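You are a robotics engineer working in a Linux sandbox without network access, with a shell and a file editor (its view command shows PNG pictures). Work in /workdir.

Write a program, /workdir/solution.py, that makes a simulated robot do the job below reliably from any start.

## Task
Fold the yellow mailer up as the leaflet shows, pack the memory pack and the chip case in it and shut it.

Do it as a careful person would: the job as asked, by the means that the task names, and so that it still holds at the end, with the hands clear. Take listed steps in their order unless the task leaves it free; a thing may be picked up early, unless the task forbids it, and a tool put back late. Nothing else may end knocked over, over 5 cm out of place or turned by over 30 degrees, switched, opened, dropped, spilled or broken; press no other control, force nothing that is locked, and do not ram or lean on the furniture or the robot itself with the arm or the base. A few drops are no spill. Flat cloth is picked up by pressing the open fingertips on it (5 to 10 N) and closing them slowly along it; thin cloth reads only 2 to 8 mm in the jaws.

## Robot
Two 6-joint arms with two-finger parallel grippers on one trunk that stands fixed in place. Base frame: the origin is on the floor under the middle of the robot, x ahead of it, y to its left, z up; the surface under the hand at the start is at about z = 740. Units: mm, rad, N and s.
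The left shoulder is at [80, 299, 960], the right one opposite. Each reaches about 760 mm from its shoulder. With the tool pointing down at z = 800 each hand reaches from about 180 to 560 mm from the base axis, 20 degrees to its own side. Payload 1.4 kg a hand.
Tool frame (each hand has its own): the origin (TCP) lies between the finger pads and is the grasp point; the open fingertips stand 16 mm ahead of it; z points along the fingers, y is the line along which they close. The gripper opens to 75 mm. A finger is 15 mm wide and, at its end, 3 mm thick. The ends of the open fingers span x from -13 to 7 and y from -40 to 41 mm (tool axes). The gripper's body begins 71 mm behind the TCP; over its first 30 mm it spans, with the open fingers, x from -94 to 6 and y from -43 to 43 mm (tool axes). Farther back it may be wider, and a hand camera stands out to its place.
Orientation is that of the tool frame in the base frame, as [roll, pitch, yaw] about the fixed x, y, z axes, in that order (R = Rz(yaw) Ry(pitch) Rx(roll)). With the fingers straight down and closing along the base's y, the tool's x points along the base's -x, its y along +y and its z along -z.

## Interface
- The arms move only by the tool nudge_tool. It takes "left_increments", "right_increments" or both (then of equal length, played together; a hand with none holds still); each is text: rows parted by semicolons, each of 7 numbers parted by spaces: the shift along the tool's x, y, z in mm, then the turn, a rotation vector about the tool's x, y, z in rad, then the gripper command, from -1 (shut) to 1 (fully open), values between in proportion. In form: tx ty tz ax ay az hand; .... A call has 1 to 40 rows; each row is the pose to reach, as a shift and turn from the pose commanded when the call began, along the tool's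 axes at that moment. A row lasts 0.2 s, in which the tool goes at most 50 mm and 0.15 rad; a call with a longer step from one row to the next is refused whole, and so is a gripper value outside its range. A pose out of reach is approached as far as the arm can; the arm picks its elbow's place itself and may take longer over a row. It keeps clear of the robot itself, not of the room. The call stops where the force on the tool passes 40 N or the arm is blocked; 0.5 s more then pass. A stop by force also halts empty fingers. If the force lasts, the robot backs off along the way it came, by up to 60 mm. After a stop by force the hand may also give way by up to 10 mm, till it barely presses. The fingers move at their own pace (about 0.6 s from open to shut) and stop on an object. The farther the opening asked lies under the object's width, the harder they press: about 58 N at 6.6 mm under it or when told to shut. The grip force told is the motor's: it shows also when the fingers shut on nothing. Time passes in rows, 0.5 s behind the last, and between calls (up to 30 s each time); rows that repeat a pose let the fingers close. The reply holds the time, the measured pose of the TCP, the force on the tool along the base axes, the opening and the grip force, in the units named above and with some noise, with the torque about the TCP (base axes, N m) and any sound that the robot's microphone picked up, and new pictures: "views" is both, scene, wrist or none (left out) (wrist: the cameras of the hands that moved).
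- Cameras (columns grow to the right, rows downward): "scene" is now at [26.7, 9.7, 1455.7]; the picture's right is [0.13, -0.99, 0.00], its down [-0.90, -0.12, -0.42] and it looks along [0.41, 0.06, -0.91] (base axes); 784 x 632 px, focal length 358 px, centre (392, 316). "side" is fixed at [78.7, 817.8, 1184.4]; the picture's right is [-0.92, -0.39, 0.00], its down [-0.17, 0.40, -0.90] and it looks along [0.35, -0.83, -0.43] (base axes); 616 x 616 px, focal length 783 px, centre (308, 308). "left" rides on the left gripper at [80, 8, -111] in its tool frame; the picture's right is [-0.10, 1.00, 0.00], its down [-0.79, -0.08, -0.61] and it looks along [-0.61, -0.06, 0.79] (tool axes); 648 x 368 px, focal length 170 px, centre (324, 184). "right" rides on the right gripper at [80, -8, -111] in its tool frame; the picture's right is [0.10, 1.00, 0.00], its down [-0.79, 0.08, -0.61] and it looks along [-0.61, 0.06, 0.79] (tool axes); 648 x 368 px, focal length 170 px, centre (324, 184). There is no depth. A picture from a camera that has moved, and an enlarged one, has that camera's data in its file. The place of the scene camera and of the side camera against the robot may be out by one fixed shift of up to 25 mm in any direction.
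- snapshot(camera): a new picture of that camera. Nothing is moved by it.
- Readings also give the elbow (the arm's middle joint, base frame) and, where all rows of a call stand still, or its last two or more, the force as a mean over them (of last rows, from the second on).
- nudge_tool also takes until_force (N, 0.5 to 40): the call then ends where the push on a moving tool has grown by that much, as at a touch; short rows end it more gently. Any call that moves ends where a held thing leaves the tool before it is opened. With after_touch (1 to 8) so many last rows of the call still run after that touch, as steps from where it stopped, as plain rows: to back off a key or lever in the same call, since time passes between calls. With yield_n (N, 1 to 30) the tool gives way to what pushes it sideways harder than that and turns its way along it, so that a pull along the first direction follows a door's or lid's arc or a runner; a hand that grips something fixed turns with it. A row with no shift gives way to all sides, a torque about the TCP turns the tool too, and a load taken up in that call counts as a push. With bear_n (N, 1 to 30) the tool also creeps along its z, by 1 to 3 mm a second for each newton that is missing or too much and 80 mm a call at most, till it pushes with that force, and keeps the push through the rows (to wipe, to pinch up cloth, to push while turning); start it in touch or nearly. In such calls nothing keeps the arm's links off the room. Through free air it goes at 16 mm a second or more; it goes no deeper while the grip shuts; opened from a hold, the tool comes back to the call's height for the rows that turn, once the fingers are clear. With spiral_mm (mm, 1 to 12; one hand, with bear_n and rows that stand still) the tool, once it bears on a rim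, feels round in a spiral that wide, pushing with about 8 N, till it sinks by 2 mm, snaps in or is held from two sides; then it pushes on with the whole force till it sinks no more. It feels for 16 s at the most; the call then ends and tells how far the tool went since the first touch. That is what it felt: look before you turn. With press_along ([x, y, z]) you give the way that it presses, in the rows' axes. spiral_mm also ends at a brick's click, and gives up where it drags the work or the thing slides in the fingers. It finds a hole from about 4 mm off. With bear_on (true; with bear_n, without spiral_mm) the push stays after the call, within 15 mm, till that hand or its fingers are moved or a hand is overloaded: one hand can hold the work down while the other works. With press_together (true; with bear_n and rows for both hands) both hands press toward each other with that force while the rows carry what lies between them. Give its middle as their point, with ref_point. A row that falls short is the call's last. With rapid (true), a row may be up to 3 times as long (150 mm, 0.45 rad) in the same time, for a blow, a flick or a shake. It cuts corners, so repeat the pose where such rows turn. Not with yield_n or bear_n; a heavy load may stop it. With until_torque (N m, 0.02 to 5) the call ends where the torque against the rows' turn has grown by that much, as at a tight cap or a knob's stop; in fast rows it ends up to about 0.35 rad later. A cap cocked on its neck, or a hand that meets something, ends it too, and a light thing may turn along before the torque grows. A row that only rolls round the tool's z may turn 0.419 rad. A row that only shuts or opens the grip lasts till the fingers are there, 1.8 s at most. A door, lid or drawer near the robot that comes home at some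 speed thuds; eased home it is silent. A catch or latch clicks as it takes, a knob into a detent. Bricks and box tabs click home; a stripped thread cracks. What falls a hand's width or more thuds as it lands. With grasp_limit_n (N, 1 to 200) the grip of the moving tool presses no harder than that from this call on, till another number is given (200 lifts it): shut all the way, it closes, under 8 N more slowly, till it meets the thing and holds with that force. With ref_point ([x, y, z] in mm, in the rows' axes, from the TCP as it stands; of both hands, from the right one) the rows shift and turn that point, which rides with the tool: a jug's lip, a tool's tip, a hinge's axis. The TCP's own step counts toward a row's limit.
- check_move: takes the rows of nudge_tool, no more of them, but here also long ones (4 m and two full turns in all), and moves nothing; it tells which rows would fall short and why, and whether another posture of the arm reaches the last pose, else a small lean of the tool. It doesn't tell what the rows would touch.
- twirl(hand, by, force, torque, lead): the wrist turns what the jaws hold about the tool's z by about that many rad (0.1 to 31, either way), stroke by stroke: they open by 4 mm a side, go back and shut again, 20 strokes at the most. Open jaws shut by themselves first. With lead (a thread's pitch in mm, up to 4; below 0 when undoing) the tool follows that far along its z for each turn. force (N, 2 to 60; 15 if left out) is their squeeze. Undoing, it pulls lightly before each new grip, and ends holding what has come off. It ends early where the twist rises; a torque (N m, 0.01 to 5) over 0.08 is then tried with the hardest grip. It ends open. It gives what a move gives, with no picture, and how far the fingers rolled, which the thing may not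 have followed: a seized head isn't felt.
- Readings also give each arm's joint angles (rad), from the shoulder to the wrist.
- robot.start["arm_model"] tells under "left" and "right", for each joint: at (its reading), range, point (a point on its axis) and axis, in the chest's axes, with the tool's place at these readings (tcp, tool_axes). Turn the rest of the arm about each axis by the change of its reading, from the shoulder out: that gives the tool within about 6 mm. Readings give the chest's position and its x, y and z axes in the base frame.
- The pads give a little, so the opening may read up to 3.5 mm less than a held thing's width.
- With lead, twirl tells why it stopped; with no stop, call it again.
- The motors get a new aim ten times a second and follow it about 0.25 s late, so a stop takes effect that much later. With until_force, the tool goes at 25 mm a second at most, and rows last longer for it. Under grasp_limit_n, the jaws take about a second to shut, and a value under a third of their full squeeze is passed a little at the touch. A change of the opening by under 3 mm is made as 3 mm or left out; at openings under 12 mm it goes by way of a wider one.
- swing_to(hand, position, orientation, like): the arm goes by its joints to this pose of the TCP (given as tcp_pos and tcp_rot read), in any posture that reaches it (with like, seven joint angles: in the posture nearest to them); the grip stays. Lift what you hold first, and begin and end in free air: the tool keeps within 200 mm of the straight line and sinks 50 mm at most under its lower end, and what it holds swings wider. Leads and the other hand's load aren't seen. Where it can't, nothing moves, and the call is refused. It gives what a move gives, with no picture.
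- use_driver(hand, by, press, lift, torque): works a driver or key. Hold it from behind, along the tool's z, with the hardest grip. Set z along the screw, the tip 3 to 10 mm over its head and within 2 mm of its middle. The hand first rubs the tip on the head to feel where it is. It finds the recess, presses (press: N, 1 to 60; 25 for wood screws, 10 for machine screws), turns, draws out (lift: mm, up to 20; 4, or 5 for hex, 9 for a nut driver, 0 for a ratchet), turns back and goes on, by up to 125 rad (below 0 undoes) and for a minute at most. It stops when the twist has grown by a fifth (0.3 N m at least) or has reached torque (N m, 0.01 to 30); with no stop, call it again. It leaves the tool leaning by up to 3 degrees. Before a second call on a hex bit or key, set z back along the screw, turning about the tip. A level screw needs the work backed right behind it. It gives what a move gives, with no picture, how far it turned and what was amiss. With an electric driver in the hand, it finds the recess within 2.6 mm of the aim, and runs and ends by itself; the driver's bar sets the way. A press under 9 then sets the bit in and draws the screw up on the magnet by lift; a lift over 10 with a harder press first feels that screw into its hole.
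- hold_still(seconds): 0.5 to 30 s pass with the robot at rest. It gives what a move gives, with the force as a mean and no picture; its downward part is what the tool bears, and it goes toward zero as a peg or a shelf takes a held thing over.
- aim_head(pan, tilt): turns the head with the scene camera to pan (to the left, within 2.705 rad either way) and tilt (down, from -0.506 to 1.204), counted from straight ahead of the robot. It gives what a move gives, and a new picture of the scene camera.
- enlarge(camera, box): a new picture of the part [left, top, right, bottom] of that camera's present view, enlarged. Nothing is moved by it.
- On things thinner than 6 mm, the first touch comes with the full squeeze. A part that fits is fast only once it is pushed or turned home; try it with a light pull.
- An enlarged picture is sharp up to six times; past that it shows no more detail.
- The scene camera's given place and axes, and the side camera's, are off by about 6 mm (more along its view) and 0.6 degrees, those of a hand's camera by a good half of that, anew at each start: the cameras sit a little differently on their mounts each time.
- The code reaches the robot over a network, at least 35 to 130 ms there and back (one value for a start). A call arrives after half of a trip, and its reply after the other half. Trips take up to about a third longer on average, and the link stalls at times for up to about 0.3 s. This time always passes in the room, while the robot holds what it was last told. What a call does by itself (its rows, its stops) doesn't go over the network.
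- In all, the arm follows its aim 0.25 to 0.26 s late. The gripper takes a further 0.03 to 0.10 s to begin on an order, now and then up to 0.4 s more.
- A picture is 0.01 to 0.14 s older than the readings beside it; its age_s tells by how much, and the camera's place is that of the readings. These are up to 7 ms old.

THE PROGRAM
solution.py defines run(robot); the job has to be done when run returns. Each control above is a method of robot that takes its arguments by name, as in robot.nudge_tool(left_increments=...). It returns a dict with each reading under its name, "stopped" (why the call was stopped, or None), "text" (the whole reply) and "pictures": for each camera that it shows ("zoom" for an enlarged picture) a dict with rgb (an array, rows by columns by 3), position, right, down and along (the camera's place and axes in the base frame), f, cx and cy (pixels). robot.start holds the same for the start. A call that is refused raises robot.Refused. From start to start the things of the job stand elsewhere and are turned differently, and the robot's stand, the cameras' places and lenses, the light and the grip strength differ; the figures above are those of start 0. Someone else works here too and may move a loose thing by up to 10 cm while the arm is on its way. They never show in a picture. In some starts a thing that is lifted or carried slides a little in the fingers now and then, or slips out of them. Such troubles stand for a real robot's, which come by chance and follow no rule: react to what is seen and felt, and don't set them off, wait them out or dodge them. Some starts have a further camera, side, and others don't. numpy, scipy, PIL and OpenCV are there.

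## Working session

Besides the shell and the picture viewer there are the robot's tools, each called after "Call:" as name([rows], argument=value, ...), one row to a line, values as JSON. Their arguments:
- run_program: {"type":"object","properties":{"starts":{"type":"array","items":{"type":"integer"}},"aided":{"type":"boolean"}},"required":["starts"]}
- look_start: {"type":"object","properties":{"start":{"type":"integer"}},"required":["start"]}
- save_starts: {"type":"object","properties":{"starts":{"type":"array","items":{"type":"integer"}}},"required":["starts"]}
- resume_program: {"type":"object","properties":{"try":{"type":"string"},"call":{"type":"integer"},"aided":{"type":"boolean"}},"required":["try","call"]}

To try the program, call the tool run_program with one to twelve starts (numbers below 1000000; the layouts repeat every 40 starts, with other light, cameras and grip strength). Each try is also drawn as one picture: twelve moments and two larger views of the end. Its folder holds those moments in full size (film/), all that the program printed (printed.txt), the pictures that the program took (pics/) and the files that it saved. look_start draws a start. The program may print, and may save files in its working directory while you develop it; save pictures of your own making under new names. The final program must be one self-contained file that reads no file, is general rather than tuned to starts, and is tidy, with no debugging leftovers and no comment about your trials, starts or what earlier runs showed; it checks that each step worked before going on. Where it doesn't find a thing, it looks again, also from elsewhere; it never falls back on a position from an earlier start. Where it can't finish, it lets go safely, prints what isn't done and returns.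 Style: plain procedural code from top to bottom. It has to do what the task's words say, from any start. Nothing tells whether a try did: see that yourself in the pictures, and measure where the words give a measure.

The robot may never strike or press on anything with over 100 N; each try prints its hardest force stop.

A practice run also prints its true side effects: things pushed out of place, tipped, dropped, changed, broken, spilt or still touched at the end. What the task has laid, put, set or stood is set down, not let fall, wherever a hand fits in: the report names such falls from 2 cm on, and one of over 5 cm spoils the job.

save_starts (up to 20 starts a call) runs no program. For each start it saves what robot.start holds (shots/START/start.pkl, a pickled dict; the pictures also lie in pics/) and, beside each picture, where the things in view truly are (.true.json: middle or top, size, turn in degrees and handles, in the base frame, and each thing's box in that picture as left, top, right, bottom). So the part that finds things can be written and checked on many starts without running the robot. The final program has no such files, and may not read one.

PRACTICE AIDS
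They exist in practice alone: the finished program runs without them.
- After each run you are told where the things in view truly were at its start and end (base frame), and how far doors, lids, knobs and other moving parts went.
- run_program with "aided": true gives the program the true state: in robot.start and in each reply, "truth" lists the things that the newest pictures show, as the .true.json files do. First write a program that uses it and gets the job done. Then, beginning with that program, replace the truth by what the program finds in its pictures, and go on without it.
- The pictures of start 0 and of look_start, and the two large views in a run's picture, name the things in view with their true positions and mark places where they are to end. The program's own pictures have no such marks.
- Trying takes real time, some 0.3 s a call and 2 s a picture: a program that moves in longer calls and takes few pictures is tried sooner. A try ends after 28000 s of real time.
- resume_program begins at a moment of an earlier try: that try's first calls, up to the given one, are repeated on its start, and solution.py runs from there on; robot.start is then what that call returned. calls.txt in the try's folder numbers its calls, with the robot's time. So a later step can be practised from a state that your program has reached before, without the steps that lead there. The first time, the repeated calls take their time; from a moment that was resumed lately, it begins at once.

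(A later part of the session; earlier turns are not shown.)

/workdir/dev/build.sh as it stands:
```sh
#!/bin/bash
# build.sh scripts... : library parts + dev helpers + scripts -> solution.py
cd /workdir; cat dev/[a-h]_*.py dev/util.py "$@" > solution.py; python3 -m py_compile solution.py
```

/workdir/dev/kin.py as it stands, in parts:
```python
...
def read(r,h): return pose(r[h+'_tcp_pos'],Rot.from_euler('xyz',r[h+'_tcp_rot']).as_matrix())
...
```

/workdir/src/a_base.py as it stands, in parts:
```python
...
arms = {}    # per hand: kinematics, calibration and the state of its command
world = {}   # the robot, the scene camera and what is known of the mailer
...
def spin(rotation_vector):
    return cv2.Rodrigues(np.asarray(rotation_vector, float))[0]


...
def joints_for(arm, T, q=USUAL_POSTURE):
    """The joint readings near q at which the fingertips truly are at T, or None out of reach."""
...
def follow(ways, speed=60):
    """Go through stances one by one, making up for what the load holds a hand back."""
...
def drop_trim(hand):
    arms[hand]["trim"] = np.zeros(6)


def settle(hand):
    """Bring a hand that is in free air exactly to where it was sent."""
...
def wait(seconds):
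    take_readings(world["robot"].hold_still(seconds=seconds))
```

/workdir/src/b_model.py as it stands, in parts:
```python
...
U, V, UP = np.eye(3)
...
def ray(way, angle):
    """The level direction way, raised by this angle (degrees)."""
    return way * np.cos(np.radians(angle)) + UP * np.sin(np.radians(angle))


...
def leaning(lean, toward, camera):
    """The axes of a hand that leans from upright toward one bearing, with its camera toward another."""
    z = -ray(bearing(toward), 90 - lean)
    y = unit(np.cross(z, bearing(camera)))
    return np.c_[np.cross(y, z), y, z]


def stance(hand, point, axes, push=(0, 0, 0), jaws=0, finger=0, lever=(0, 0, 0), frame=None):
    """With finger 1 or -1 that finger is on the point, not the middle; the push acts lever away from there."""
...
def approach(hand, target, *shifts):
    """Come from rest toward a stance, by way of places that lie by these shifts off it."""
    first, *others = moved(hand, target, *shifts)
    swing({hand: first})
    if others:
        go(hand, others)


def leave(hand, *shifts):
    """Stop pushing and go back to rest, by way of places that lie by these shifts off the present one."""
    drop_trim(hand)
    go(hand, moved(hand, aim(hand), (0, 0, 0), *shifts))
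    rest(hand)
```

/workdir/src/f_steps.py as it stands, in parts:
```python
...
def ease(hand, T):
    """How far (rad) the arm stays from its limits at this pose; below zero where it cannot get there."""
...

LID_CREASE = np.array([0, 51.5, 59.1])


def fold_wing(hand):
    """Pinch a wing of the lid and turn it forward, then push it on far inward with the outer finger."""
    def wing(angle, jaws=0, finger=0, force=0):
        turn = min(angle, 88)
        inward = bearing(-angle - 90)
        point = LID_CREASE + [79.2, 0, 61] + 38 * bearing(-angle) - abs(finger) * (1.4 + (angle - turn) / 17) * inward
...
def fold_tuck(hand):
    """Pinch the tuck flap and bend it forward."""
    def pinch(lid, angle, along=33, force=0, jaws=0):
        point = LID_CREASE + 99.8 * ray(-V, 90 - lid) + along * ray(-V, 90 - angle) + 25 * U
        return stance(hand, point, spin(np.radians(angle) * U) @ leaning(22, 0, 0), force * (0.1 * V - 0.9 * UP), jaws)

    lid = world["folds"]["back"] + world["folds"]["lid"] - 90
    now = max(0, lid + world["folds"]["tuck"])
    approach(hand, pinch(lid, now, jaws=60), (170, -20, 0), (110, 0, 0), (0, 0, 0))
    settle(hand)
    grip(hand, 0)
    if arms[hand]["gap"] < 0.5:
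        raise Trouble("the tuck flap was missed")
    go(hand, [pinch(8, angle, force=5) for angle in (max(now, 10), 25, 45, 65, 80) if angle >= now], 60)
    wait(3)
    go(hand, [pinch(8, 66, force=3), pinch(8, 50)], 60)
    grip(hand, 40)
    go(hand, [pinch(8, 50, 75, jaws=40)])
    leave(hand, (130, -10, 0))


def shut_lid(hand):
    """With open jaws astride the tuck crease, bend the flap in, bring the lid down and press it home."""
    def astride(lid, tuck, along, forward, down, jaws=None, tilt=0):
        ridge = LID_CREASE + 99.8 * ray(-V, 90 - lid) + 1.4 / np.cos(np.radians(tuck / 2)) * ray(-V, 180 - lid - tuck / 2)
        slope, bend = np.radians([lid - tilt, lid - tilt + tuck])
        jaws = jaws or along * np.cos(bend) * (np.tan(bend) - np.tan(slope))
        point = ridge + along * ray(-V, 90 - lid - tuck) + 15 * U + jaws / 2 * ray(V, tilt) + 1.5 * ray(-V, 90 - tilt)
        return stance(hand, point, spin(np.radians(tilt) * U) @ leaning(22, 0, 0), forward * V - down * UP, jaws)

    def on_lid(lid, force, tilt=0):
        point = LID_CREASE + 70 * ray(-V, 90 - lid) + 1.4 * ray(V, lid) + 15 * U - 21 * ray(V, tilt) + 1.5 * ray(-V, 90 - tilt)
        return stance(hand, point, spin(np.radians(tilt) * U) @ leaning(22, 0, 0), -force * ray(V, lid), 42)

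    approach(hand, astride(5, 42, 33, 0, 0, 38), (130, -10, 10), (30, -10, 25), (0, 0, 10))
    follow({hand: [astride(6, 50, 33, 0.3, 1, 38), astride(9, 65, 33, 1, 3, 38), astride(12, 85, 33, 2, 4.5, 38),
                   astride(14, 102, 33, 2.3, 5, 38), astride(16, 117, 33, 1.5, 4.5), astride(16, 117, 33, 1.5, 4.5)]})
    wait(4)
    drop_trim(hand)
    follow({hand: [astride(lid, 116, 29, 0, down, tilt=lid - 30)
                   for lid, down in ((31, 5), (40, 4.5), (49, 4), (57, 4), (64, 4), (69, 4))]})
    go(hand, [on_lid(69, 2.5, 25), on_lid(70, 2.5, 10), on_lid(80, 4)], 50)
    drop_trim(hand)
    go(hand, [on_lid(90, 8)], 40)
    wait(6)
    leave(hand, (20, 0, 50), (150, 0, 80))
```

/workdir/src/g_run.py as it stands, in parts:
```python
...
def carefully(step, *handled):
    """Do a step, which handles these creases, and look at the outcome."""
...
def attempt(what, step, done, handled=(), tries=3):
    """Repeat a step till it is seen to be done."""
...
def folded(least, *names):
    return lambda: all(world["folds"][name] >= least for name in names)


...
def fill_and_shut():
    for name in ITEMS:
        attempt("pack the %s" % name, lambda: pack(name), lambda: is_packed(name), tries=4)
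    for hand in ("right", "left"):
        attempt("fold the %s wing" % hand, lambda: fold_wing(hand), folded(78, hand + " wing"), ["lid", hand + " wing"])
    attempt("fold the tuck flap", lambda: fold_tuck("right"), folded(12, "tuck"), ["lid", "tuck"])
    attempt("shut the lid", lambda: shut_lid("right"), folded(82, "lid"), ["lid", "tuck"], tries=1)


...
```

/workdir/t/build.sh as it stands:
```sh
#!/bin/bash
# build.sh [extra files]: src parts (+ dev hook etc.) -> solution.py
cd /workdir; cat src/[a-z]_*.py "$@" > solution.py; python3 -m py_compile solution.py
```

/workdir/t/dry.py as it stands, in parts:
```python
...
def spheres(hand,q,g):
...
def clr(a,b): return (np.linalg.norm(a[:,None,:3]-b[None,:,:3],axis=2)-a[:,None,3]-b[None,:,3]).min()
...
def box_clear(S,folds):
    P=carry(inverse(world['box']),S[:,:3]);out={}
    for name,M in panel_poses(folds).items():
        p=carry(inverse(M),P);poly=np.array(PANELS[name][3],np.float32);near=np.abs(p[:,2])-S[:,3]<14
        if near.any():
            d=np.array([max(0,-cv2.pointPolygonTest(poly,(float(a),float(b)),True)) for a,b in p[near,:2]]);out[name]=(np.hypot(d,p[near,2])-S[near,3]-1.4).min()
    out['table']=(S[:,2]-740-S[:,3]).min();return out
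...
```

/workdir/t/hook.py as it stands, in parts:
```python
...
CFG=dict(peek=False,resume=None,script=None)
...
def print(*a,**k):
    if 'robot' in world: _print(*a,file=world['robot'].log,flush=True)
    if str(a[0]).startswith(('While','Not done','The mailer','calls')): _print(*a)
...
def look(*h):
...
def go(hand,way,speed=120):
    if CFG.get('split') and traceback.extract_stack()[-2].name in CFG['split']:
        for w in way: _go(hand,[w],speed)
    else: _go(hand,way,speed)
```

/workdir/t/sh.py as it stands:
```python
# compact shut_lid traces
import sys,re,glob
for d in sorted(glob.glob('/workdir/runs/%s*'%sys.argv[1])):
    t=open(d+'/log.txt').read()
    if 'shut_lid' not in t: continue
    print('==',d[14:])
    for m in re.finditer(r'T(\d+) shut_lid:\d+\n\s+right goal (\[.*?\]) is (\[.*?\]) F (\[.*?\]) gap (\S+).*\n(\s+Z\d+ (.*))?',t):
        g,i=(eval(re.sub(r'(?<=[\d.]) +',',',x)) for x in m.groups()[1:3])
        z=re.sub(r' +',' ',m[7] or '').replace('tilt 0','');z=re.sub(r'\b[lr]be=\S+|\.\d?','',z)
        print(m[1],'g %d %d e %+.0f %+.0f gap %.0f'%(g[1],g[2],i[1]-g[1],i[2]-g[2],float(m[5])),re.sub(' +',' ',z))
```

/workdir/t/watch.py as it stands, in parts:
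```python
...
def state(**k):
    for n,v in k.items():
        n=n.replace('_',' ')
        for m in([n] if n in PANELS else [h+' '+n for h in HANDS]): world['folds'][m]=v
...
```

View /tmp/m.png

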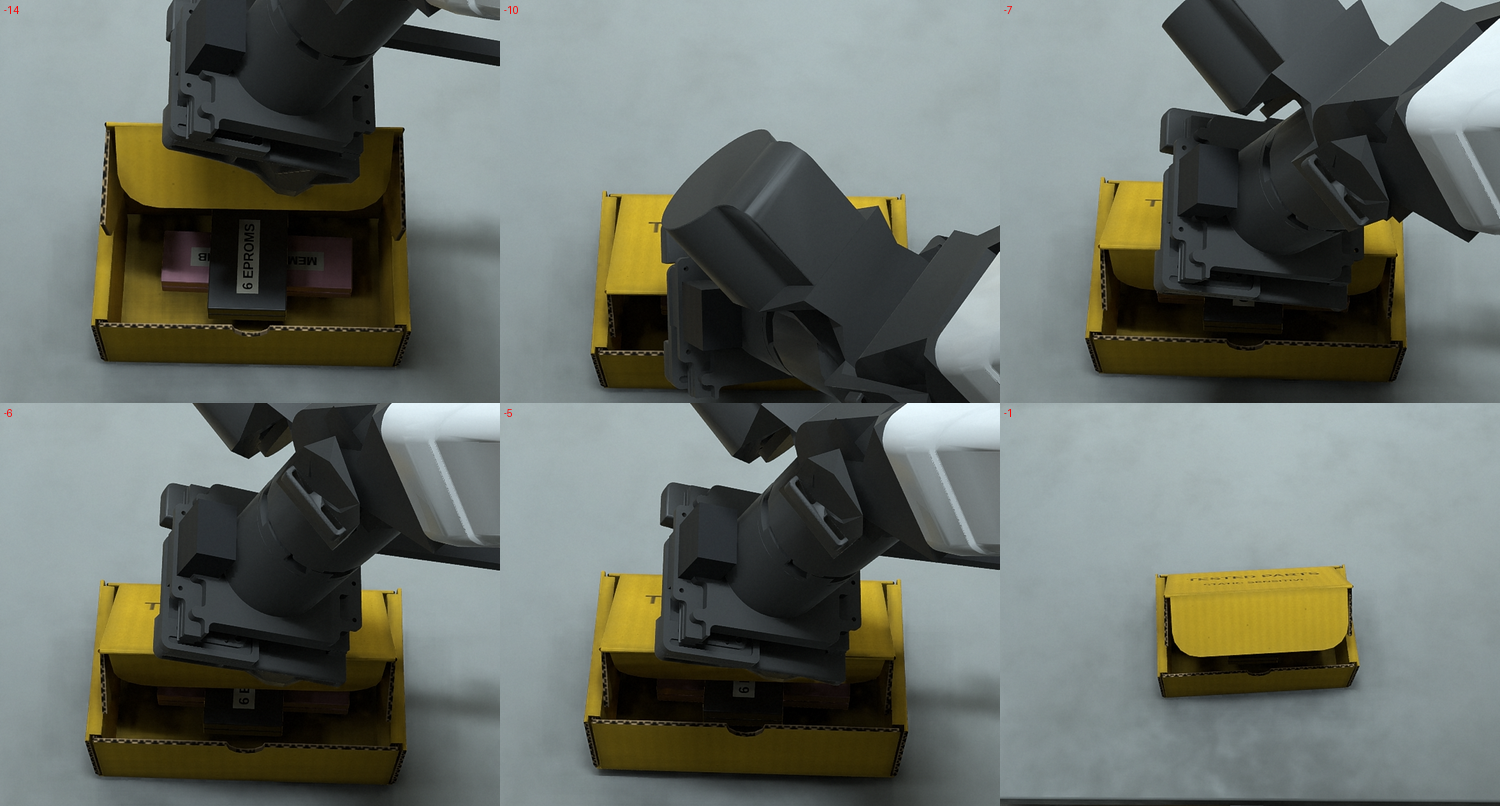

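```bash
cd /workdir; python3 - <<'E'
p='src/f_steps.py';s=open(p).read()
i=s.index('def shut_lid(hand):')
s=s[:i]+'''def astride_tuck(hand, lid, tuck, along, forward=0, down=0, jaws=None):
    """One finger on the tuck flap, this far along it, and the other behind the lid; the hand tilts with the lid."""
    tilt = max(0, lid - 30)
    ridge = LID_CREASE + 99.8 * ray(-V, 90 - lid) + 1.4 / np.cos(np.radians(tuck / 2)) * ray(-V, 180 - lid - tuck / 2)
    slope, bend = np.radians([lid - tilt, lid - tilt + tuck])
    jaws = jaws or along * np.cos(bend) * (np.tan(bend) - np.tan(slope))
    point = ridge + along * ray(-V, 90 - lid - tuck) + 15 * U + jaws / 2 * ray(V, tilt) + 1.5 * ray(-V, 90 - tilt)
    return stance(hand, point, spin(np.radians(tilt) * U) @ leaning(22, 0, 0), forward * V - down * UP, jaws)


def on_lid(hand, lid, force, tilt=0, jaws=44):
    point = LID_CREASE + 70 * ray(-V, 90 - lid) + 1.4 * ray(V, lid) + 15 * U + 1.5 * ray(-V, 90 - tilt)
    axes = spin(np.radians(tilt) * U) @ leaning(22, 0, 0)
    return stance(hand, point - jaws / 2 * ray(V, tilt), axes, -force * ray(V, lid), jaws)


def lead_tuck_in(hand):
    """With open jaws astride its crease, bend the tuck flap in and bring the lid down till the flap is inside."""
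    def astride(*shape):
        return astride_tuck(hand, *shape)

    lid, tuck = lid_angle(), world["folds"]["tuck"]
    if lid < 20:
        approach(hand, astride(5, 42, 33, 0, 0, 38), (130, -10, 10), (30, -10, 25), (0, 0, 10))
        follow({hand: [astride(6, 50, 33, 0.3, 1, 38), astride(9, 65, 33, 1, 3, 38), astride(12, 85, 33, 2, 4.5, 38),
                       astride(14, 102, 33, 2.3, 5, 38)]})
        drop_trim(hand)
        go(hand, [astride(16, 117, 31.5, 1.5, 4.5)], 60)
        wait(4)
    else:
        approach(hand, astride(lid, tuck, 36), (130, -10, 25), (30, -5, 30), (0, 0, 10))
        lid = np.clip(lid + 4, 35, 50)
        go(hand, [astride(lid, angle, along, 1, 2.5) for angle, along in ((tuck, 36), (102, 33), (116, 31))], 40)
        wait(3)
    steps = [(31, 5), (40, 4.5), (49, 4), (57, 4), (64, 4), (69, 4)]
    follow({hand: [astride(angle, 116, 29, 0, down) for angle, down in steps if angle > lid]})
    for step in ((70, 3, 31, 34), (71.5, 3, 23, 39), (73, 3, 15, 44)):
        arms[hand]["trim"] *= 0.5
        go(hand, [on_lid(hand, *step)], 50)
    drop_trim(hand)


def shut_lid(hand):
    if lid_angle() < 64:
        lead_tuck_in(hand)
    else:
        approach(hand, on_lid(hand, lid_angle(), 0), (130, -10, 50), (20, 0, 40), (0, 0, 10))
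    go(hand, [on_lid(hand, 82, 4), on_lid(hand, 90, 8)], 40)
    wait(6)
    leave(hand, (20, 0, 50), (150, 0, 80))
'''
s=s.replace('''    lid = world["folds"]["back"] + world["folds"]["lid"] - 90
    now = max(0, lid''','''    lid = lid_angle()
    now = max(0, lid''')
s=s.replace('''LID_CREASE = np.array([0, 51.5, 59.1])

''','''LID_CREASE = np.array([0, 51.5, 59.1])


def lid_angle():
    """How far the lid leans forward from upright."""
    return world["folds"]["back"] + world["folds"]["lid"] - 90

''')
open(p,'w').write(s)
p='src/g_run.py';s=open(p).read()
s=s.replace('folded(82, "lid"), ["lid", "tuck"], tries=1)','folded(82, "lid"), ["lid", "tuck"], tries=4)')
open(p,'w').write(s)
E
python3 t/watch.py "state(front=89,back=89,outer=90,top=90,inner=90,front_ear=89,back_ear=89,wing=90,lid=38,tuck=86);watch(['front','tuck','lid','wing']);shut_lid('right')"
cat > /tmp/c.py <<'E'
def _s():
    attempt("shut the lid", lambda: shut_lid("right"), folded(82, "lid"), ["lid", "tuck"], tries=3)
    wait(20);look('lid','tuck')
CFG.update(resume='103_start18/ck_419.pkl',script=_s,trace=['shut_lid','lead_tuck_in'],split=['shut_lid','lead_tuck_in'],zoom=((0,10,100),130),only=['lid','tuck','back','wing'])
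E
t/build.sh t/hook.py /tmp/c.py; sed -i "s/T(\\\\d+) shut_lid:/T(\\\\d+) (?:shut_lid|lead_tuck_in):/" t/sh.py; grep -n finditer t/sh.py | cut -c1-90
```

```text
  wall <module>:2 swing/rest l+r -595
lead_tuck_in:572 r clr 421 lim 0.38 base 125 {}
lead_tuck_in:572 r clr 295 lim 0.80 base 184 {'lid': 5, 'tuck': 8}
lead_tuck_in:574 r clr 299 lim 0.94 base 170 {'lid': -3, 'tuck': -3}
lead_tuck_in:577 r clr 310 lim 1.01 base 145 {'lid': -3, 'tuck': -3}
lead_tuck_in:577 r clr 312 lim 0.86 base 121 {'lid': 3, 'tuck': -3}
lead_tuck_in:577 r clr 313 lim 0.74 base 98 {'tuck': -5}
lead_tuck_in:577 r clr 315 lim 0.66 base 83 {'tuck': -4, 'front': 10}
lead_tuck_in:580 r clr 312 lim 0.70 base 88 {'front': 8, 'tuck': -5}
lead_tuck_in:580 r clr 311 lim 0.79 base 104 {'front': 6, 'tuck': -7, 'lid': 12}
lead_tuck_in:580 r clr 311 lim 0.90 base 116 {'front': 7, 'lid': 5, 'tuck': -7}
shut_lid:589 r clr 312 lim 0.96 base 127 {'front': 8, 'lid': -9, 'tuck': -10}
shut_lid:591 r clr 315 lim 0.67 base 149 {'front': 8, 'lid': -1}
shut_lid:591 r clr 468 lim 0.34 base 119 {}
7:    for m in re.finditer(r'T(\d+) (?:shut_lid|lead_tuck_in):\d+\n\s+right goal (\[.*?\])
```

Call:
resume_program(try="103_start18", call=419, aided=true)

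```text
start 18: the program ran to its end; ended at 983 s after 47 calls; force stops 0; side effects: none; picture: runs/108_start18/film.png
truly, at the start (base frame, mm): yellow mailer middle [376.0, 72.0, 741.0], turned -61.0 degrees; memory pack middle [333.0, 352.0, 748.0], turned -134.0 degrees; yellow mailer inside top [379.0, 74.0, 743.0], turned -61.0 degrees; chip case middle [390.0, -273.0, 748.0], turned 21.0 degrees; yellow mailer left inner wall middle [285.0, 233.0, 741.0], turned to -0.0 degrees (shut 90.0, open 0.0); yellow mailer left wall top middle [301.0, 206.0, 741.0], turned to -0.0 degrees (shut 90.0, open 0.0); yellow mailer front wall middle [306.0, 32.0, 741.0], turned to 0.0 degrees (shut 90.0, open 0.0); yellow mailer left back ear middle [391.0, 207.0, 741.0], turned to 0.0 degrees (shut 90.0, open 0.0); yellow mailer left outer wall middle [317.0, 177.0, 741.0], turned to -0.0 degrees (shut 90.0, open 0.0); yellow mailer right front ear middle [361.0, -63.0, 741.0], turned to -0.0 degrees (shut 90.0, open 0.0); yellow mailer left lid wing middle [466.0, 239.0, 741.0], turned to 0.0 degrees (shut 90.0, open 0.0); yellow mailer left front ear middle [253.0, 129.0, 741.0], turned to -0.0 degrees (shut 90.0, open 0.0); yellow mailer right outer wall middle [435.0, -33.0, 741.0], turned to -0.0 degrees (shut 90.0, open 0.0); yellow mailer right wall top middle [451.0, -62.0, 741.0], turned to -0.0 degrees (shut 90.0, open 0.0); yellow mailer back wall middle [447.0, 112.0, 741.0], turned to -0.0 degrees (shut 90.0, open 0.0); yellow mailer right inner wall middle [467.0, -89.0, 741.0], turned to -0.0 degrees (shut 90.0, open 0.0)
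truly, at the end (base frame, mm): yellow mailer middle [386.0, 1.0, 741.0], turned -90.0 degrees; memory pack middle [396.0, -2.0, 751.0], turned 89.0 degrees; yellow mailer inside top [390.0, 1.0, 743.0], turned -90.0 degrees; chip case middle [390.0, 3.0, 767.0], turned 0.0 degrees; yellow mailer right wall top middle [385.0, -86.0, 800.0], turned to 91.7 degrees (shut 90.0, open 0.0); yellow mailer right front ear middle [356.0, -86.0, 770.0], turned to 89.4 degrees (shut 90.0, open 0.0); yellow mailer left wall top middle [386.0, 89.0, 800.0], turned to 93.6 degrees (shut 90.0, open 0.0); yellow mailer left front ear middle [356.0, 89.0, 770.0], turned to 89.4 degrees (shut 90.0, open 0.0); yellow mailer right outer wall middle [385.0, -90.0, 771.0], turned to 89.5 degrees (shut 90.0, open 0.0); yellow mailer right inner wall middle [385.0, -83.0, 772.0], turned to 87.6 degrees (shut 90.0, open 0.0); yellow mailer left outer wall middle [386.0, 92.0, 771.0], turned to 89.5 degrees (shut 90.0, open 0.0); yellow mailer right lid wing middle [387.0, -79.0, 777.0], turned to 89.0 degrees (shut 90.0, open 0.0); yellow mailer left inner wall middle [386.0, 85.0, 771.0], turned to 85.7 degrees (shut 90.0, open 0.0); yellow mailer left lid wing middle [387.0, 81.0, 777.0], turned to 89.0 degrees (shut 90.0, open 0.0); yellow mailer right back ear middle [414.0, -86.0, 769.0], turned to 89.5 degrees (shut 90.0, open 0.0); yellow mailer left back ear middle [414.0, 89.0, 769.0], turned to 89.5 degrees (shut 90.0, open 0.0)
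truly, parts that move: yellow mailer left inner wall turns from 90 (shut) to 0 (open) degrees: -0 at the start, -0 to 107.5 on the way, 85.7 at the end; yellow mailer left wall top turns from 90 (shut) to 0 (open) degrees: -0 at the start, -0 to 94.6 on the way, 93.6 at the end; yellow mailer front wall turns from 90 (shut) to 0 (open) degrees: 0 at the start, -4.6 to 146 on the way, 89.2 at the end; yellow mailer left back ear turns from 90 (shut) to 0 (open) degrees: 0 at the start, -34.2 to 162.5 on the way, 89.5 at the end; yellow mailer left outer wall turns from 90 (shut) to 0 (open) degrees: -0 at the start, -0.1 to 90.5 on the way, 89.5 at the end; yellow mailer right front ear turns from 90 (shut) to 0 (open) degrees: -0 at the start, -20.8 to 157.1 on the way, 89.4 at the end; yellow mailer left lid wing turns from 90 (shut) to 0 (open) degrees: 0 at the start, 0 to 150 on the way, 89 at the end; yellow mailer left front ear turns from 90 (shut) to 0 (open) degrees: -0 at the start, -20.8 to 159.1 on the way, 89.4 at the end
calls 466 clock 983.0 clicks 2
```

```bash
cd /workdir; python3 t/sh.py 108; grep -E "^L" runs/108*/log.txt | sed -E 's/ (l|r)(fe|be|o|t)=[-0-9]+//g'
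```

```text
== 108_start18
422 g 29 193 e +1 -0 gap 38 [ 0 -1] -0 tu=40 
424 g 39 193 e +1 -0 gap 38 [ 0 -1] -0 li=2 tu=40 
426 g 34 179 e +4 +1 gap 38 [ 0 -1] -0 tu=47 
428 g 24 169 e +3 +2 gap 38 [ 0 -1] -0 li=9 tu=60 
430 g 18 155 e +1 +3 gap 38 [ 0 -1] -0 li=13 tu=79 
432 g 17 145 e +1 -1 gap 38 [ 0 -1] -0 li=15 tu=106 
434 g 16 137 e +2 +4 gap 29 [ 0 -1] -0 li=14 tu=117 
437 g 0 124 e +11 +3 gap 30 [ 0 -1] -0 li=17 tu=130 
439 g -10 115 e -6 -4 gap 30 [ 0 -3] -0 li=41 tu=121 
441 g -18 105 e -7 -4 gap 30 [ 1 -4] -0 li=50 tu=120 
443 g -24 95 e -6 -4 gap 30 [ 1 -4] -0 li=59 tu=120 
445 g -28 85 e -6 -5 gap 30 [ 1 -4] -0 li=66 tu=120 
447 g -30 78 e -4 -5 gap 30 [ 1 -2] -0 li=71 tu=119 
449 g -29 76 e -1 -3 gap 33 [0 3] 0 li=72 tu=107 
451 g -33 76 e -0 -2 gap 39 [0 3] 0 li=72 tu=103 
453 g -36 76 e +1 -1 gap 43 [0 3] -0 li=72 tu=103 
455 g -39 71 e +1 -4 gap 42 [0 3] -0 li=84 tu=95 
457 g -40 62 e +0 -4 gap 42 [0 2] -0 li=91 tu=88 
460 g -40 142 e -0 +0 gap 42 [0 3] -0 li=91 tu=88 
462 g -151 190 e +0 +0 gap 0 [0 3] -0 li=91 tu=88 
L464 957s [shut the lid] [387.8  -1.2] -90.2 moved [0.2 4.5] 0.1 fr=87 ba=93 li=86 tu=87 lw=88 li=87 rw=88 ri=87 
L466 983s [shut the lid] [387.8  -1.2] -90.3 moved [0. 0.] -0.1 fr=87 ba=93 li=87 tu=87 lw=88 li=87 rw=88 ri=87 
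```

```bash
cd /workdir; cat > /tmp/c.py <<'E'
ALONG=31.5;UPTO=57
def half():
    hand='right'
    def astride(*shape): return astride_tuck(hand,*shape)
    approach(hand, astride(5, 42, 33, 0, 0, 38), (130, -10, 10), (30, -10, 25), (0, 0, 10))
    follow({hand: [astride(6, 50, 33, 0.3, 1, 38), astride(9, 65, 33, 1, 3, 38), astride(12, 85, 33, 2, 4.5, 38), astride(14, 102, 33, 2.3, 5, 38)]})
    drop_trim(hand);go(hand, [astride(16, 117, ALONG, 1.5, 4.5,30)], 60);wait(4)
    follow({hand: [astride(a, 116, 29, 0, d) for a, d in [(31, 5), (40, 4.5), (49, 4), (57, 4)] if a<=UPTO]})
    drop_trim(hand);go(hand,[astride(45,90,33,0,0,60),astride(36,80,33,0,0,70)],40);leave(hand,(0,0,50),(150,0,80))
def _s():
    carefully(half,'lid','tuck')
    attempt("shut the lid", lambda: shut_lid("right"), folded(82, "lid"), ["lid", "tuck"], tries=3)
    wait(20);look('lid','tuck')
CFG.update(resume='103_start18/ck_419.pkl',script=_s,trace=['shut_lid','lead_tuck_in'],split=['shut_lid','lead_tuck_in'],zoom=((0,10,100),130),only=['lid','tuck','back','wing'])
E
t/build.sh t/hook.py /tmp/c.py
```

```text
(no output)
```

Call:
resume_program(try="103_start18", call=419, aided=true)

```text
start 18: the program crashed; ended at 1085 s after 127 calls; force stops 0; side effects: none; picture: runs/109_start18/film.png
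truly, at the start (base frame, mm): yellow mailer middle [376.0, 72.0, 741.0], turned -61.0 degrees; memory pack middle [333.0, 352.0, 748.0], turned -134.0 degrees; yellow mailer inside top [379.0, 74.0, 743.0], turned -61.0 degrees; chip case middle [390.0, -273.0, 748.0], turned 21.0 degrees; yellow mailer left inner wall middle [285.0, 233.0, 741.0], turned to -0.0 degrees (shut 90.0, open 0.0); yellow mailer left wall top middle [301.0, 206.0, 741.0], turned to -0.0 degrees (shut 90.0, open 0.0); yellow mailer front wall middle [306.0, 32.0, 741.0], turned to 0.0 degrees (shut 90.0, open 0.0); yellow mailer left back ear middle [391.0, 207.0, 741.0], turned to 0.0 degrees (shut 90.0, open 0.0); yellow mailer left outer wall middle [317.0, 177.0, 741.0], turned to -0.0 degrees (shut 90.0, open 0.0); yellow mailer right front ear middle [361.0, -63.0, 741.0], turned to -0.0 degrees (shut 90.0, open 0.0); yellow mailer left lid wing middle [466.0, 239.0, 741.0], turned to 0.0 degrees (shut 90.0, open 0.0); yellow mailer left front ear middle [253.0, 129.0, 741.0], turned to -0.0 degrees (shut 90.0, open 0.0); yellow mailer right outer wall middle [435.0, -33.0, 741.0], turned to -0.0 degrees (shut 90.0, open 0.0); yellow mailer right wall top middle [451.0, -62.0, 741.0], turned to -0.0 degrees (shut 90.0, open 0.0); yellow mailer back wall middle [447.0, 112.0, 741.0], turned to -0.0 degrees (shut 90.0, open 0.0); yellow mailer right inner wall middle [467.0, -89.0, 741.0], turned to -0.0 degrees (shut 90.0, open 0.0)
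truly, at the end (base frame, mm): yellow mailer middle [436.0, 8.0, 741.0], turned -86.0 degrees; memory pack middle [445.0, 7.0, 751.0], turned 94.0 degrees; yellow mailer inside top [440.0, 9.0, 743.0], turned -86.0 degrees; chip case middle [440.0, 11.0, 767.0], turned 4.0 degrees; yellow mailer left wall top middle [429.0, 96.0, 800.0], turned to 93.3 degrees (shut 90.0, open 0.0); yellow mailer left lid wing middle [426.0, 88.0, 810.0], turned to 88.1 degrees (shut 90.0, open 0.0); yellow mailer left outer wall middle [429.0, 99.0, 771.0], turned to 89.6 degrees (shut 90.0, open 0.0); yellow mailer right lid wing middle [438.0, -72.0, 810.0], turned to 88.1 degrees (shut 90.0, open 0.0); yellow mailer right wall top middle [442.0, -79.0, 800.0], turned to 91.4 degrees (shut 90.0, open 0.0); yellow mailer left inner wall middle [429.0, 92.0, 771.0], turned to 86.0 degrees (shut 90.0, open 0.0); yellow mailer right outer wall middle [443.0, -82.0, 771.0], turned to 89.5 degrees (shut 90.0, open 0.0); yellow mailer right inner wall middle [442.0, -75.0, 772.0], turned to 87.9 degrees (shut 90.0, open 0.0); yellow mailer tuck flap middle [379.0, 4.0, 844.0], turned to 58.2 degrees (shut 90.0, open 0.0)
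truly, parts that move: yellow mailer left inner wall turns from 90 (shut) to 0 (open) degrees: -0 at the start, -0 to 86 on the way, 86 at the end; yellow mailer left wall top turns from 90 (shut) to 0 (open) degrees: -0 at the start, -0 to 93.8 on the way, 93.3 at the end; yellow mailer front wall turns from 90 (shut) to 0 (open) degrees: 0 at the start, 0 to 91.3 on the way, 90.9 at the end; yellow mailer left back ear turns from 90 (shut) to 0 (open) degrees: 0 at the start, 0 to 0 on the way, 0 at the end; yellow mailer left outer wall turns from 90 (shut) to 0 (open) degrees: -0 at the start, -0 to 89.6 on the way, 89.6 at the end; yellow mailer right front ear turns from 90 (shut) to 0 (open) degrees: -0 at the start, -0 to 89.5 on the way, 89.5 at the end; yellow mailer left lid wing turns from 90 (shut) to 0 (open) degrees: 0 at the start, 0 to 88.8 on the way, 88.1 at the end; yellow mailer left front ear turns from 90 (shut) to 0 (open) degrees: -0 at the start, -0 to 89.5 on the way, 89.5 at the end
Traceback (most recent call last):
  File "solution.py", line 1720, in run
    load(robot,CFG['resume']);CFG['script']()
                              ~~~~~~~~~~~~~^^
  File "solution.py", line 1749, in _s
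    attempt("shut the lid", lambda: shut_lid("right"), folded(82, "lid"), ["lid", "tuck"], tries=3)
    ~~~~~~~^^^^^^^^^^^^^^^^^^^^^^^^^^^^^^^^^^^^^^^^^^^^^^^^^^^^^^^^^^^^^^^^^^^^^^^^^^^^^^^^^^^^^^^^
  File "solution.py", line 1524, in attempt
    raise Trouble("it did not work in %d tries" % tries)
<run_path>.Trouble: it did not work in 3 tries
```

```bash
cd /workdir; python3 t/sh.py 109; grep -E "^L" runs/109*/log.txt | sed -E 's/ (l|r)(fe|be|o|t)=[-0-9]+//g'
```

```text
== 109_start18
440 g -14 176 e -0 -1 gap 36 [ 0 -1] -0 li=21 
442 g -4 161 e -1 -1 gap 36 [ 0 -1] -0 li=21 
444 g -20 136 e -1 -5 gap 39 [ 1 -1] 0 li=36 tu=78 
446 g -9 122 e -6 -4 gap 37 [ 1 -0] -0 li=41 tu=97 
448 g -5 119 e -1 -2 gap 31 [-1 9] 1 li=43 tu=101 
451 g -10 115 e -7 -9 gap 30 [-0 9] 1 ba=91 li=52 tu=95 
453 g -18 105 e -8 -5 gap 30 [-0 9] 1 ba=91 li=58 tu=85 
455 g -24 95 e -7 -6 gap 30 [-0 9] 1 ba=91 li=66 tu=86 
457 g -28 85 e -2 -2 gap 30 [-1 13] 2 ba=91 li=68 tu=87 
459 g -30 78 e -1 -2 gap 30 [-1 14] 2 ba=91 li=72 tu=86 
461 g -29 76 e -0 -2 gap 34 [-3 16] 1 ba=91 li=73 tu=77 
463 g -33 76 e +2 +0 gap 39 [-3 16] 1 ba=91 li=73 tu=73 
465 g -36 76 e +2 -1 gap 45 [-2 15] 1 ba=91 li=75 tu=73 
467 g -39 71 e +2 -2 gap 45 [-2 14] 1 ba=91 li=83 tu=66 
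469 g -40 62 e +2 +3 gap 45 [-2 14] 1 ba=91 li=86 tu=50 
472 g -40 142 e +2 +1 gap 45 [-1 14] 1 ba=91 li=54 tu=58 
474 g -155 190 e -0 +0 gap 0 [-1 14] 1 ba=91 li=54 tu=58 
479 g -58 136 e +0 +2 gap 35 [ 0 -1 ] 0 
481 g -48 121 e -2 -1 gap 35 [ 0 -1 ] 0 
483 g -42 120 e -1 -7 gap 35 [ 0 -1 ] 0 
485 g -23 104 e -6 -7 gap 35 [-0 8] 2 li=60 tu=74 
487 g -18 102 e -6 -6 gap 33 [-0 13] 3 li=62 tu=75 
490 g -24 95 e -13 -17 gap 30 [4 8] 2 li=75 tu=73 
492 g -28 85 e -9 -12 gap 30 [ 3 10] 2 li=76 tu=73 
494 g -30 78 e -2 -2 gap 30 [-1 17] 1 li=74 tu=74 
496 g -29 76 e +0 +0 gap 33 [-1 18] 1 li=73 tu=73 
498 g -33 76 e -1 -2 gap 39 [-1 17] 0 li=76 tu=73 
500 g -36 76 e -3 -3 gap 45 [-1 17] 0 li=77 tu=73 
502 g -39 71 e -2 -2 gap 45 [-1 17] 0 li=84 tu=64 
504 g -40 62 e -1 +3 gap 45 [-1 17] 0 li=86 tu=51 
507 g -40 142 e +0 -0 gap 45 [-0 16] 1 
509 g -181 190 e +0 +1 gap 0 [-0 16] 1 
514 g -57 137 e +0 +1 gap 35 [ 0 -0] 0 li=55 
516 g -47 122 e -2 -1 gap 35 [ 0 -0] 0 li=55 
518 g -42 120 e -3 -7 gap 35 [ 0 -0] 0 li=55 
520 g -23 104 e -7 -8 gap 38 [-0 7] 2 li=60 tu=74 
522 g -18 102 e -4 -7 gap 32 [-2 15] 3 li=62 tu=76 
525 g -24 95 e -16 -18 gap 29 [2 5] 3 li=76 tu=73 
527 g -28 85 e -8 -9 gap 29 [ 0 10] 2 li=75 tu=73 
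529 g -30 78 e -3 -5 gap 29 [-1 15] 2 li=76 tu=74 
531 g -29 76 e -1 +0 gap 35 [-2 16] 2 li=73 tu=73 
533 g -33 76 e -2 -3 gap 38 [-2 16] 1 li=76 tu=73 
535 g -36 76 e -2 -4 gap 44 [-2 15] 1 li=78 tu=73 
537 g -39 71 e -2 -2 gap 44 [-2 15] 1 li=84 tu=64 
539 g -40 62 e -2 +3 gap 44 [-2 15] 1 li=86 tu=50 
542 g -40 142 e +0 -0 gap 44 [-0 15] 1 li=55 
544 g -206 190 e -0 +2 gap 0 [-0 15] 1 li=55 
L437 941s [fold the tuck flap] [389.    0.2] -90.5 moved [-1.3  5.7] -0.2 fr=88 ba=89 li=24 tu=70 lw=88 li=87 rw=88 ri=87 
L476 990s [shut the lid] [404.2   2.5] -88.9 moved [-2.4 15.2] 1.6 fr=89 ba=93 li=53 tu=58 lw=88 li=87 rw=88 ri=87 
L511 1038s [shut the lid] [421.5   3.5] -87.8 moved [-0.7 17.3] 1.1 fr=67 ba=93 li=52 tu=58 lw=88 li=87 rw=88 ri=87  ERR fr:91
L546 1084s [shut the lid] [437.2   5.8] -86.0 moved [-1.6 15.8] 1.8 fr=66 ba=93 li=53 tu=58 lw=88 li=87 rw=88 ri=87 
```

```bash
cd /workdir; python3 - <<'E'
p='src/f_steps.py';s=open(p).read()
i=s.index('        wait(4)\n    else:\n        approach(hand, astride(lid, tuck, 36)');j=s.index('    for step in ((70, 3, 31, 34)')
s=s[:i]+'''        wait(4)
        follow({hand: [astride(angle, 116, 29, 0, down)
                       for angle, down in ((31, 5), (40, 4.5), (49, 4), (57, 4), (64, 4), (69, 4))]})
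    else:
        approach(hand, astride(lid, tuck, 47), (130, -10, 25), (30, -5, 30), (0, 0, 10))
        settle(hand)
        lid = np.interp(lid, [20, 55], [32, 55])
        follow({hand: [astride(lid, angle, along, 0.8, 1.5)
                       for angle, along in ((70, 46), (85, 44), (100, 41), (115, 38), (128, 35)) if angle > tuck]}, 40)
        wait(3)
        follow({hand: [astride(angle, 128, 33, 0, 2.5) for angle in (40, 49, 57, 63, 67) if angle > lid]})
'''+s[j:]
open(p,'w').write(s)
E
cat > /tmp/c.py <<'E'
ALONG=31.5;UPTO=57
def half():
    hand='right'
    def astride(*shape): return astride_tuck(hand,*shape)
    approach(hand, astride(5, 42, 33, 0, 0, 38), (130, -10, 10), (30, -10, 25), (0, 0, 10))
    follow({hand: [astride(6, 50, 33, 0.3, 1, 38), astride(9, 65, 33, 1, 3, 38), astride(12, 85, 33, 2, 4.5, 38), astride(14, 102, 33, 2.3, 5, 38)]})
    drop_trim(hand);go(hand, [astride(16, 117, ALONG, 1.5, 4.5,30)], 60);wait(4)
    follow({hand: [astride(a, 116, 29, 0, d) for a, d in [(31, 5), (40, 4.5), (49, 4), (57, 4)] if a<=UPTO]})
    drop_trim(hand);go(hand,[astride(45,90,33,0,0,60),astride(36,80,33,0,0,70)],40)
    if OUT: go(hand,[on_lid(hand,35,0,0,75),on_lid(hand,50,2,0,75),on_lid(hand,70,3,0,75),on_lid(hand,90,8)],40);wait(6)
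    leave(hand,(0,0,70),(150,0,80))
OUT=True
def _s():
    carefully(half,'lid','tuck')
    attempt("shut the lid", lambda: shut_lid("right"), folded(82, "lid"), ["lid", "tuck"], tries=1)
    wait(20);look('lid','tuck')
def _t():
    try: _s()
    except Trouble as e: print('Not done',e)
CFG.update(resume='103_start18/ck_419.pkl',script=_t,trace=['shut_lid','lead_tuck_in'],split=['shut_lid','lead_tuck_in'],zoom=((0,10,100),130),only=['lid','tuck','back','wing'])
E
t/build.sh t/hook.py /tmp/c.py;python3 t/watch.py "state(front=89,back=89,outer=90,top=90,inner=90,front_ear=89,back_ear=89,wing=90,lid=54,tuck=58);watch(['front']);shut_lid('right')"
```

```text
  wall <module>:2 swing/rest l+r -595
lead_tuck_in:574 r clr 421 lim 0.41 base 120 {}
lead_tuck_in:574 r clr 295 lim 0.63 base 133 {}
lead_tuck_in:577 r clr 298 lim 0.88 base 125 {}
lead_tuck_in:577 r clr 305 lim 0.88 base 127 {}
lead_tuck_in:577 r clr 307 lim 0.90 base 133 {}
lead_tuck_in:577 r clr 310 lim 0.92 base 142 {}
lead_tuck_in:577 r clr 310 lim 0.94 base 146 {}
lead_tuck_in:580 r clr 312 lim 0.87 base 130 {}
lead_tuck_in:580 r clr 312 lim 0.77 base 111 {}
lead_tuck_in:580 r clr 314 lim 0.71 base 99 {}
lead_tuck_in:583 r clr 312 lim 0.74 base 99 {'front': 8}
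lead_tuck_in:583 r clr 311 lim 0.79 base 104 {'front': 6}
lead_tuck_in:583 r clr 311 lim 0.90 base 116 {'front': 7}
shut_lid:592 r clr 312 lim 0.96 base 127 {'front': 8}
shut_lid:594 r clr 315 lim 0.67 base 149 {'front': 8}
shut_lid:594 r clr 468 lim 0.34 base 119 {}
```

Call:
resume_program(try="103_start18", call=419, aided=true)

```text
start 18: the program ran to its end; ended at 1004 s after 67 calls; force stops 0; side effects: none; picture: runs/110_start18/film.png
truly, at the start (base frame, mm): yellow mailer middle [376.0, 72.0, 741.0], turned -61.0 degrees; memory pack middle [333.0, 352.0, 748.0], turned -134.0 degrees; yellow mailer inside top [379.0, 74.0, 743.0], turned -61.0 degrees; chip case middle [390.0, -273.0, 748.0], turned 21.0 degrees; yellow mailer left inner wall middle [285.0, 233.0, 741.0], turned to -0.0 degrees (shut 90.0, open 0.0); yellow mailer left wall top middle [301.0, 206.0, 741.0], turned to -0.0 degrees (shut 90.0, open 0.0); yellow mailer front wall middle [306.0, 32.0, 741.0], turned to 0.0 degrees (shut 90.0, open 0.0); yellow mailer left back ear middle [391.0, 207.0, 741.0], turned to 0.0 degrees (shut 90.0, open 0.0); yellow mailer left outer wall middle [317.0, 177.0, 741.0], turned to -0.0 degrees (shut 90.0, open 0.0); yellow mailer right front ear middle [361.0, -63.0, 741.0], turned to -0.0 degrees (shut 90.0, open 0.0); yellow mailer left lid wing middle [466.0, 239.0, 741.0], turned to 0.0 degrees (shut 90.0, open 0.0); yellow mailer left front ear middle [253.0, 129.0, 741.0], turned to -0.0 degrees (shut 90.0, open 0.0); yellow mailer right outer wall middle [435.0, -33.0, 741.0], turned to -0.0 degrees (shut 90.0, open 0.0); yellow mailer right wall top middle [451.0, -62.0, 741.0], turned to -0.0 degrees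 (shut 90.0, open 0.0); yellow mailer back wall middle [447.0, 112.0, 741.0], turned to -0.0 degrees (shut 90.0, open 0.0); yellow mailer right inner wall middle [467.0, -89.0, 741.0], turned to -0.0 degrees (shut 90.0, open 0.0)
truly, at the end (base frame, mm): yellow mailer middle [403.0, 4.0, 741.0], turned -92.0 degrees; memory pack middle [416.0, 2.0, 751.0], turned 88.0 degrees; yellow mailer inside top [407.0, 4.0, 743.0], turned -92.0 degrees; chip case middle [410.0, 6.0, 767.0], turned -1.0 degrees; yellow mailer right wall top middle [400.0, -84.0, 800.0], turned to 91.6 degrees (shut 90.0, open 0.0); yellow mailer right lid wing middle [397.0, -76.0, 811.0], turned to 88.1 degrees (shut 90.0, open 0.0); yellow mailer left wall top middle [405.0, 92.0, 800.0], turned to 93.5 degrees (shut 90.0, open 0.0); yellow mailer left lid wing middle [402.0, 84.0, 811.0], turned to 88.1 degrees (shut 90.0, open 0.0); yellow mailer right outer wall middle [400.0, -87.0, 771.0], turned to 89.5 degrees (shut 90.0, open 0.0); yellow mailer left outer wall middle [405.0, 95.0, 771.0], turned to 89.6 degrees (shut 90.0, open 0.0); yellow mailer right inner wall middle [400.0, -80.0, 772.0], turned to 87.7 degrees (shut 90.0, open 0.0); yellow mailer left inner wall middle [405.0, 88.0, 771.0], turned to 85.7 degrees (shut 90.0, open 0.0); yellow mailer tuck flap middle [347.0, 6.0, 846.0], turned to 58.3 degrees (shut 90.0, open 0.0); yellow mailer lid middle [412.0, 4.0, 829.0], turned to 54.5 degrees (shut 90.0, open 0.0); yellow mailer front wall middle [352.0, 5.0, 771.0], turned to 90.9 degrees (shut 90.0, open 0.0)
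truly, parts that move: yellow mailer left inner wall turns from 90 (shut) to 0 (open) degrees: -0 at the start, -0 to 85.7 on the way, 85.7 at the end; yellow mailer left wall top turns from 90 (shut) to 0 (open) degrees: -0 at the start, -0 to 93.8 on the way, 93.5 at the end; yellow mailer front wall turns from 90 (shut) to 0 (open) degrees: 0 at the start, 0 to 91.3 on the way, 90.9 at the end; yellow mailer left back ear turns from 90 (shut) to 0 (open) degrees: 0 at the start, 0 to 0 on the way, 0 at the end; yellow mailer left outer wall turns from 90 (shut) to 0 (open) degrees: -0 at the start, -0 to 89.6 on the way, 89.6 at the end; yellow mailer right front ear turns from 90 (shut) to 0 (open) degrees: -0 at the start, -0 to 89.5 on the way, 89.5 at the end; yellow mailer left lid wing turns from 90 (shut) to 0 (open) degrees: 0 at the start, 0 to 88.8 on the way, 88.1 at the end; yellow mailer left front ear turns from 90 (shut) to 0 (open) degrees: -0 at the start, -0 to 89.5 on the way, 89.5 at the end
Not done it did not work in 1 tries
calls 486 clock 1003.7 clicks 2
```

```bash
cd /workdir; python3 t/sh.py 110; grep -E "^L" runs/110*/log.txt | sed -E 's/ (l|r)(fe|be|o|t)=[-0-9]+//g'
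```

```text
== 110_start18
442 g -64 139 e -0 +2 gap 44 [ 0 -1] 0 tu=58 
444 g -54 124 e -1 -1 gap 44 [ 0 -1] 0 tu=58 
446 g -54 124 e +1 +1 gap 44 [ 0 -1] 0 tu=58 
448 g -54 124 e +0 +0 gap 44 [ 0 -1] 0 tu=58 
450 g -54 124 e -1 -2 gap 44 [ 0 -1] 0 tu=58 
452 g -54 124 e -1 -1 gap 44 [ 0 -1] 0 tu=58 
454 g -45 104 e -2 -3 gap 49 [ 0 -0] 0 li=56 tu=69 
456 g -36 97 e -3 -4 gap 51 [0 1] 0 li=57 tu=79 
458 g -27 93 e -1 +0 gap 46 [-1 10 ] 0 li=59 tu=82 
460 g -20 91 e +2 +1 gap 40 [-3 19] 1 li=61 tu=83 
462 g -15 92 e +0 +0 gap 32 [-3 22] 1 li=63 tu=84 
465 g -18 91 e -3 -3 gap 32 [-2 21] 1 li=67 tu=77 
467 g -21 84 e -4 -4 gap 32 [-2 21] 1 li=72 tu=74 
469 g -22 78 e -3 -3 gap 32 [-2 23] 1 li=74 tu=75 
471 g -29 76 e -2 -3 gap 35 [-2 22] 1 li=76 tu=73 
473 g -33 76 e -3 -4 gap 38 [-2 22] 1 li=78 tu=73 
475 g -36 76 e -2 -4 gap 44 [-2 22] 1 li=79 tu=73 
477 g -39 71 e -1 -2 gap 44 [-2 22] 1 li=84 tu=63 
479 g -40 62 e -1 +3 gap 44 [-2 22] 1 li=86 tu=47 
482 g -40 142 e +3 +2 gap 44 [-1 21] 1 li=54 tu=58 
484 g -127 190 e -0 +0 gap 0 [-1 21] 1 li=54 tu=58 
L439 952s [fold the tuck flap] [381.8   1. ] -93.6 moved [-2.  -1.5] -3.3 fr=90 ba=93 li=51 tu=55 lw=88 li=87 rw=88 ri=87 
L486 1003s [shut the lid] [404.8   1.5] -91.8 moved [-1.9 22.9] 1.8 fr=90 ba=93 li=52 tu=57 lw=88 li=87 rw=88 ri=87 
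```

```bash
cd /workdir; cat > /tmp/s.py <<'E'
state(front=89,back=89,outer=90,top=90,inner=90,front_ear=89,back_ear=89,wing=90,lid=54,tuck=58)
R=[astride_tuck('right',*a) for a in((54,58,47),(55,85,44,2,1),(55,115,38,3,1),(63,128,33,0,3),(26,70,47),(32,115,38,3,1))]+[on_lid('right',73,3,15),on_lid('right',90,8)]
RS=[spheres('right',joints_for(arms['right'],s.pose),s.jaws) for s in R]
out=[]
for u in(-5,10,25):
  for lean in(20,28,36,44):
    for tow in(20,35,50,65,80):
      for cam in(-60,-30,0,30,60):
        s=stance('left',[u,58,0],leaning(lean,tow,cam));a=arms['left'];q=joints_for(a,s.pose)
        if q is None: continue
        S=spheres('left',q,0);c=min(clr(S,r) for r in RS)
        b=min(min(v for k,v in box_clear(S[S[:,2]>770],{**world['folds'],'lid':l}).items() if k!='table') for l in(24,54))
        out.append((min(c,60)+min(b,8)*2-lean*np.sin(np.radians(tow))/2,u,lean,tow,cam,int(c),int(b),round(ease('left',s.pose),2)))
for o in sorted(out)[::-1][:14]: print(o[1:])
E
python3 t/watch.py "$(cat /tmp/s.py)"
```

```text
  wall <module>:2 swing/rest l+r -595
(25, 44, 20, -60, 77, 7, np.float64(0.66))
(10, 44, 20, -60, 65, 7, np.float64(0.67))
(25, 44, 20, -30, 67, 5, np.float64(0.7))
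(25, 36, 20, -60, 61, 4, np.float64(0.66))
(25, 44, 35, -30, 60, 18, np.float64(0.05))
(-5, 44, 20, -60, 54, 7, np.float64(0.68))
(25, 36, 35, -60, 54, 9, np.float64(0.2))
(10, 44, 20, -30, 56, 5, np.float64(0.71))
(25, 44, 35, 0, 54, 11, np.float64(0.26))
(10, 36, 20, -60, 50, 4, np.float64(0.66))
(25, 36, 20, -30, 51, 3, np.float64(0.7))
(25, 36, 35, -30, 45, 8, np.float64(0.27))
(-5, 44, 20, -30, 44, 5, np.float64(0.71))
(25, 28, 35, -60, 41, 7, np.float64(0.32))
```

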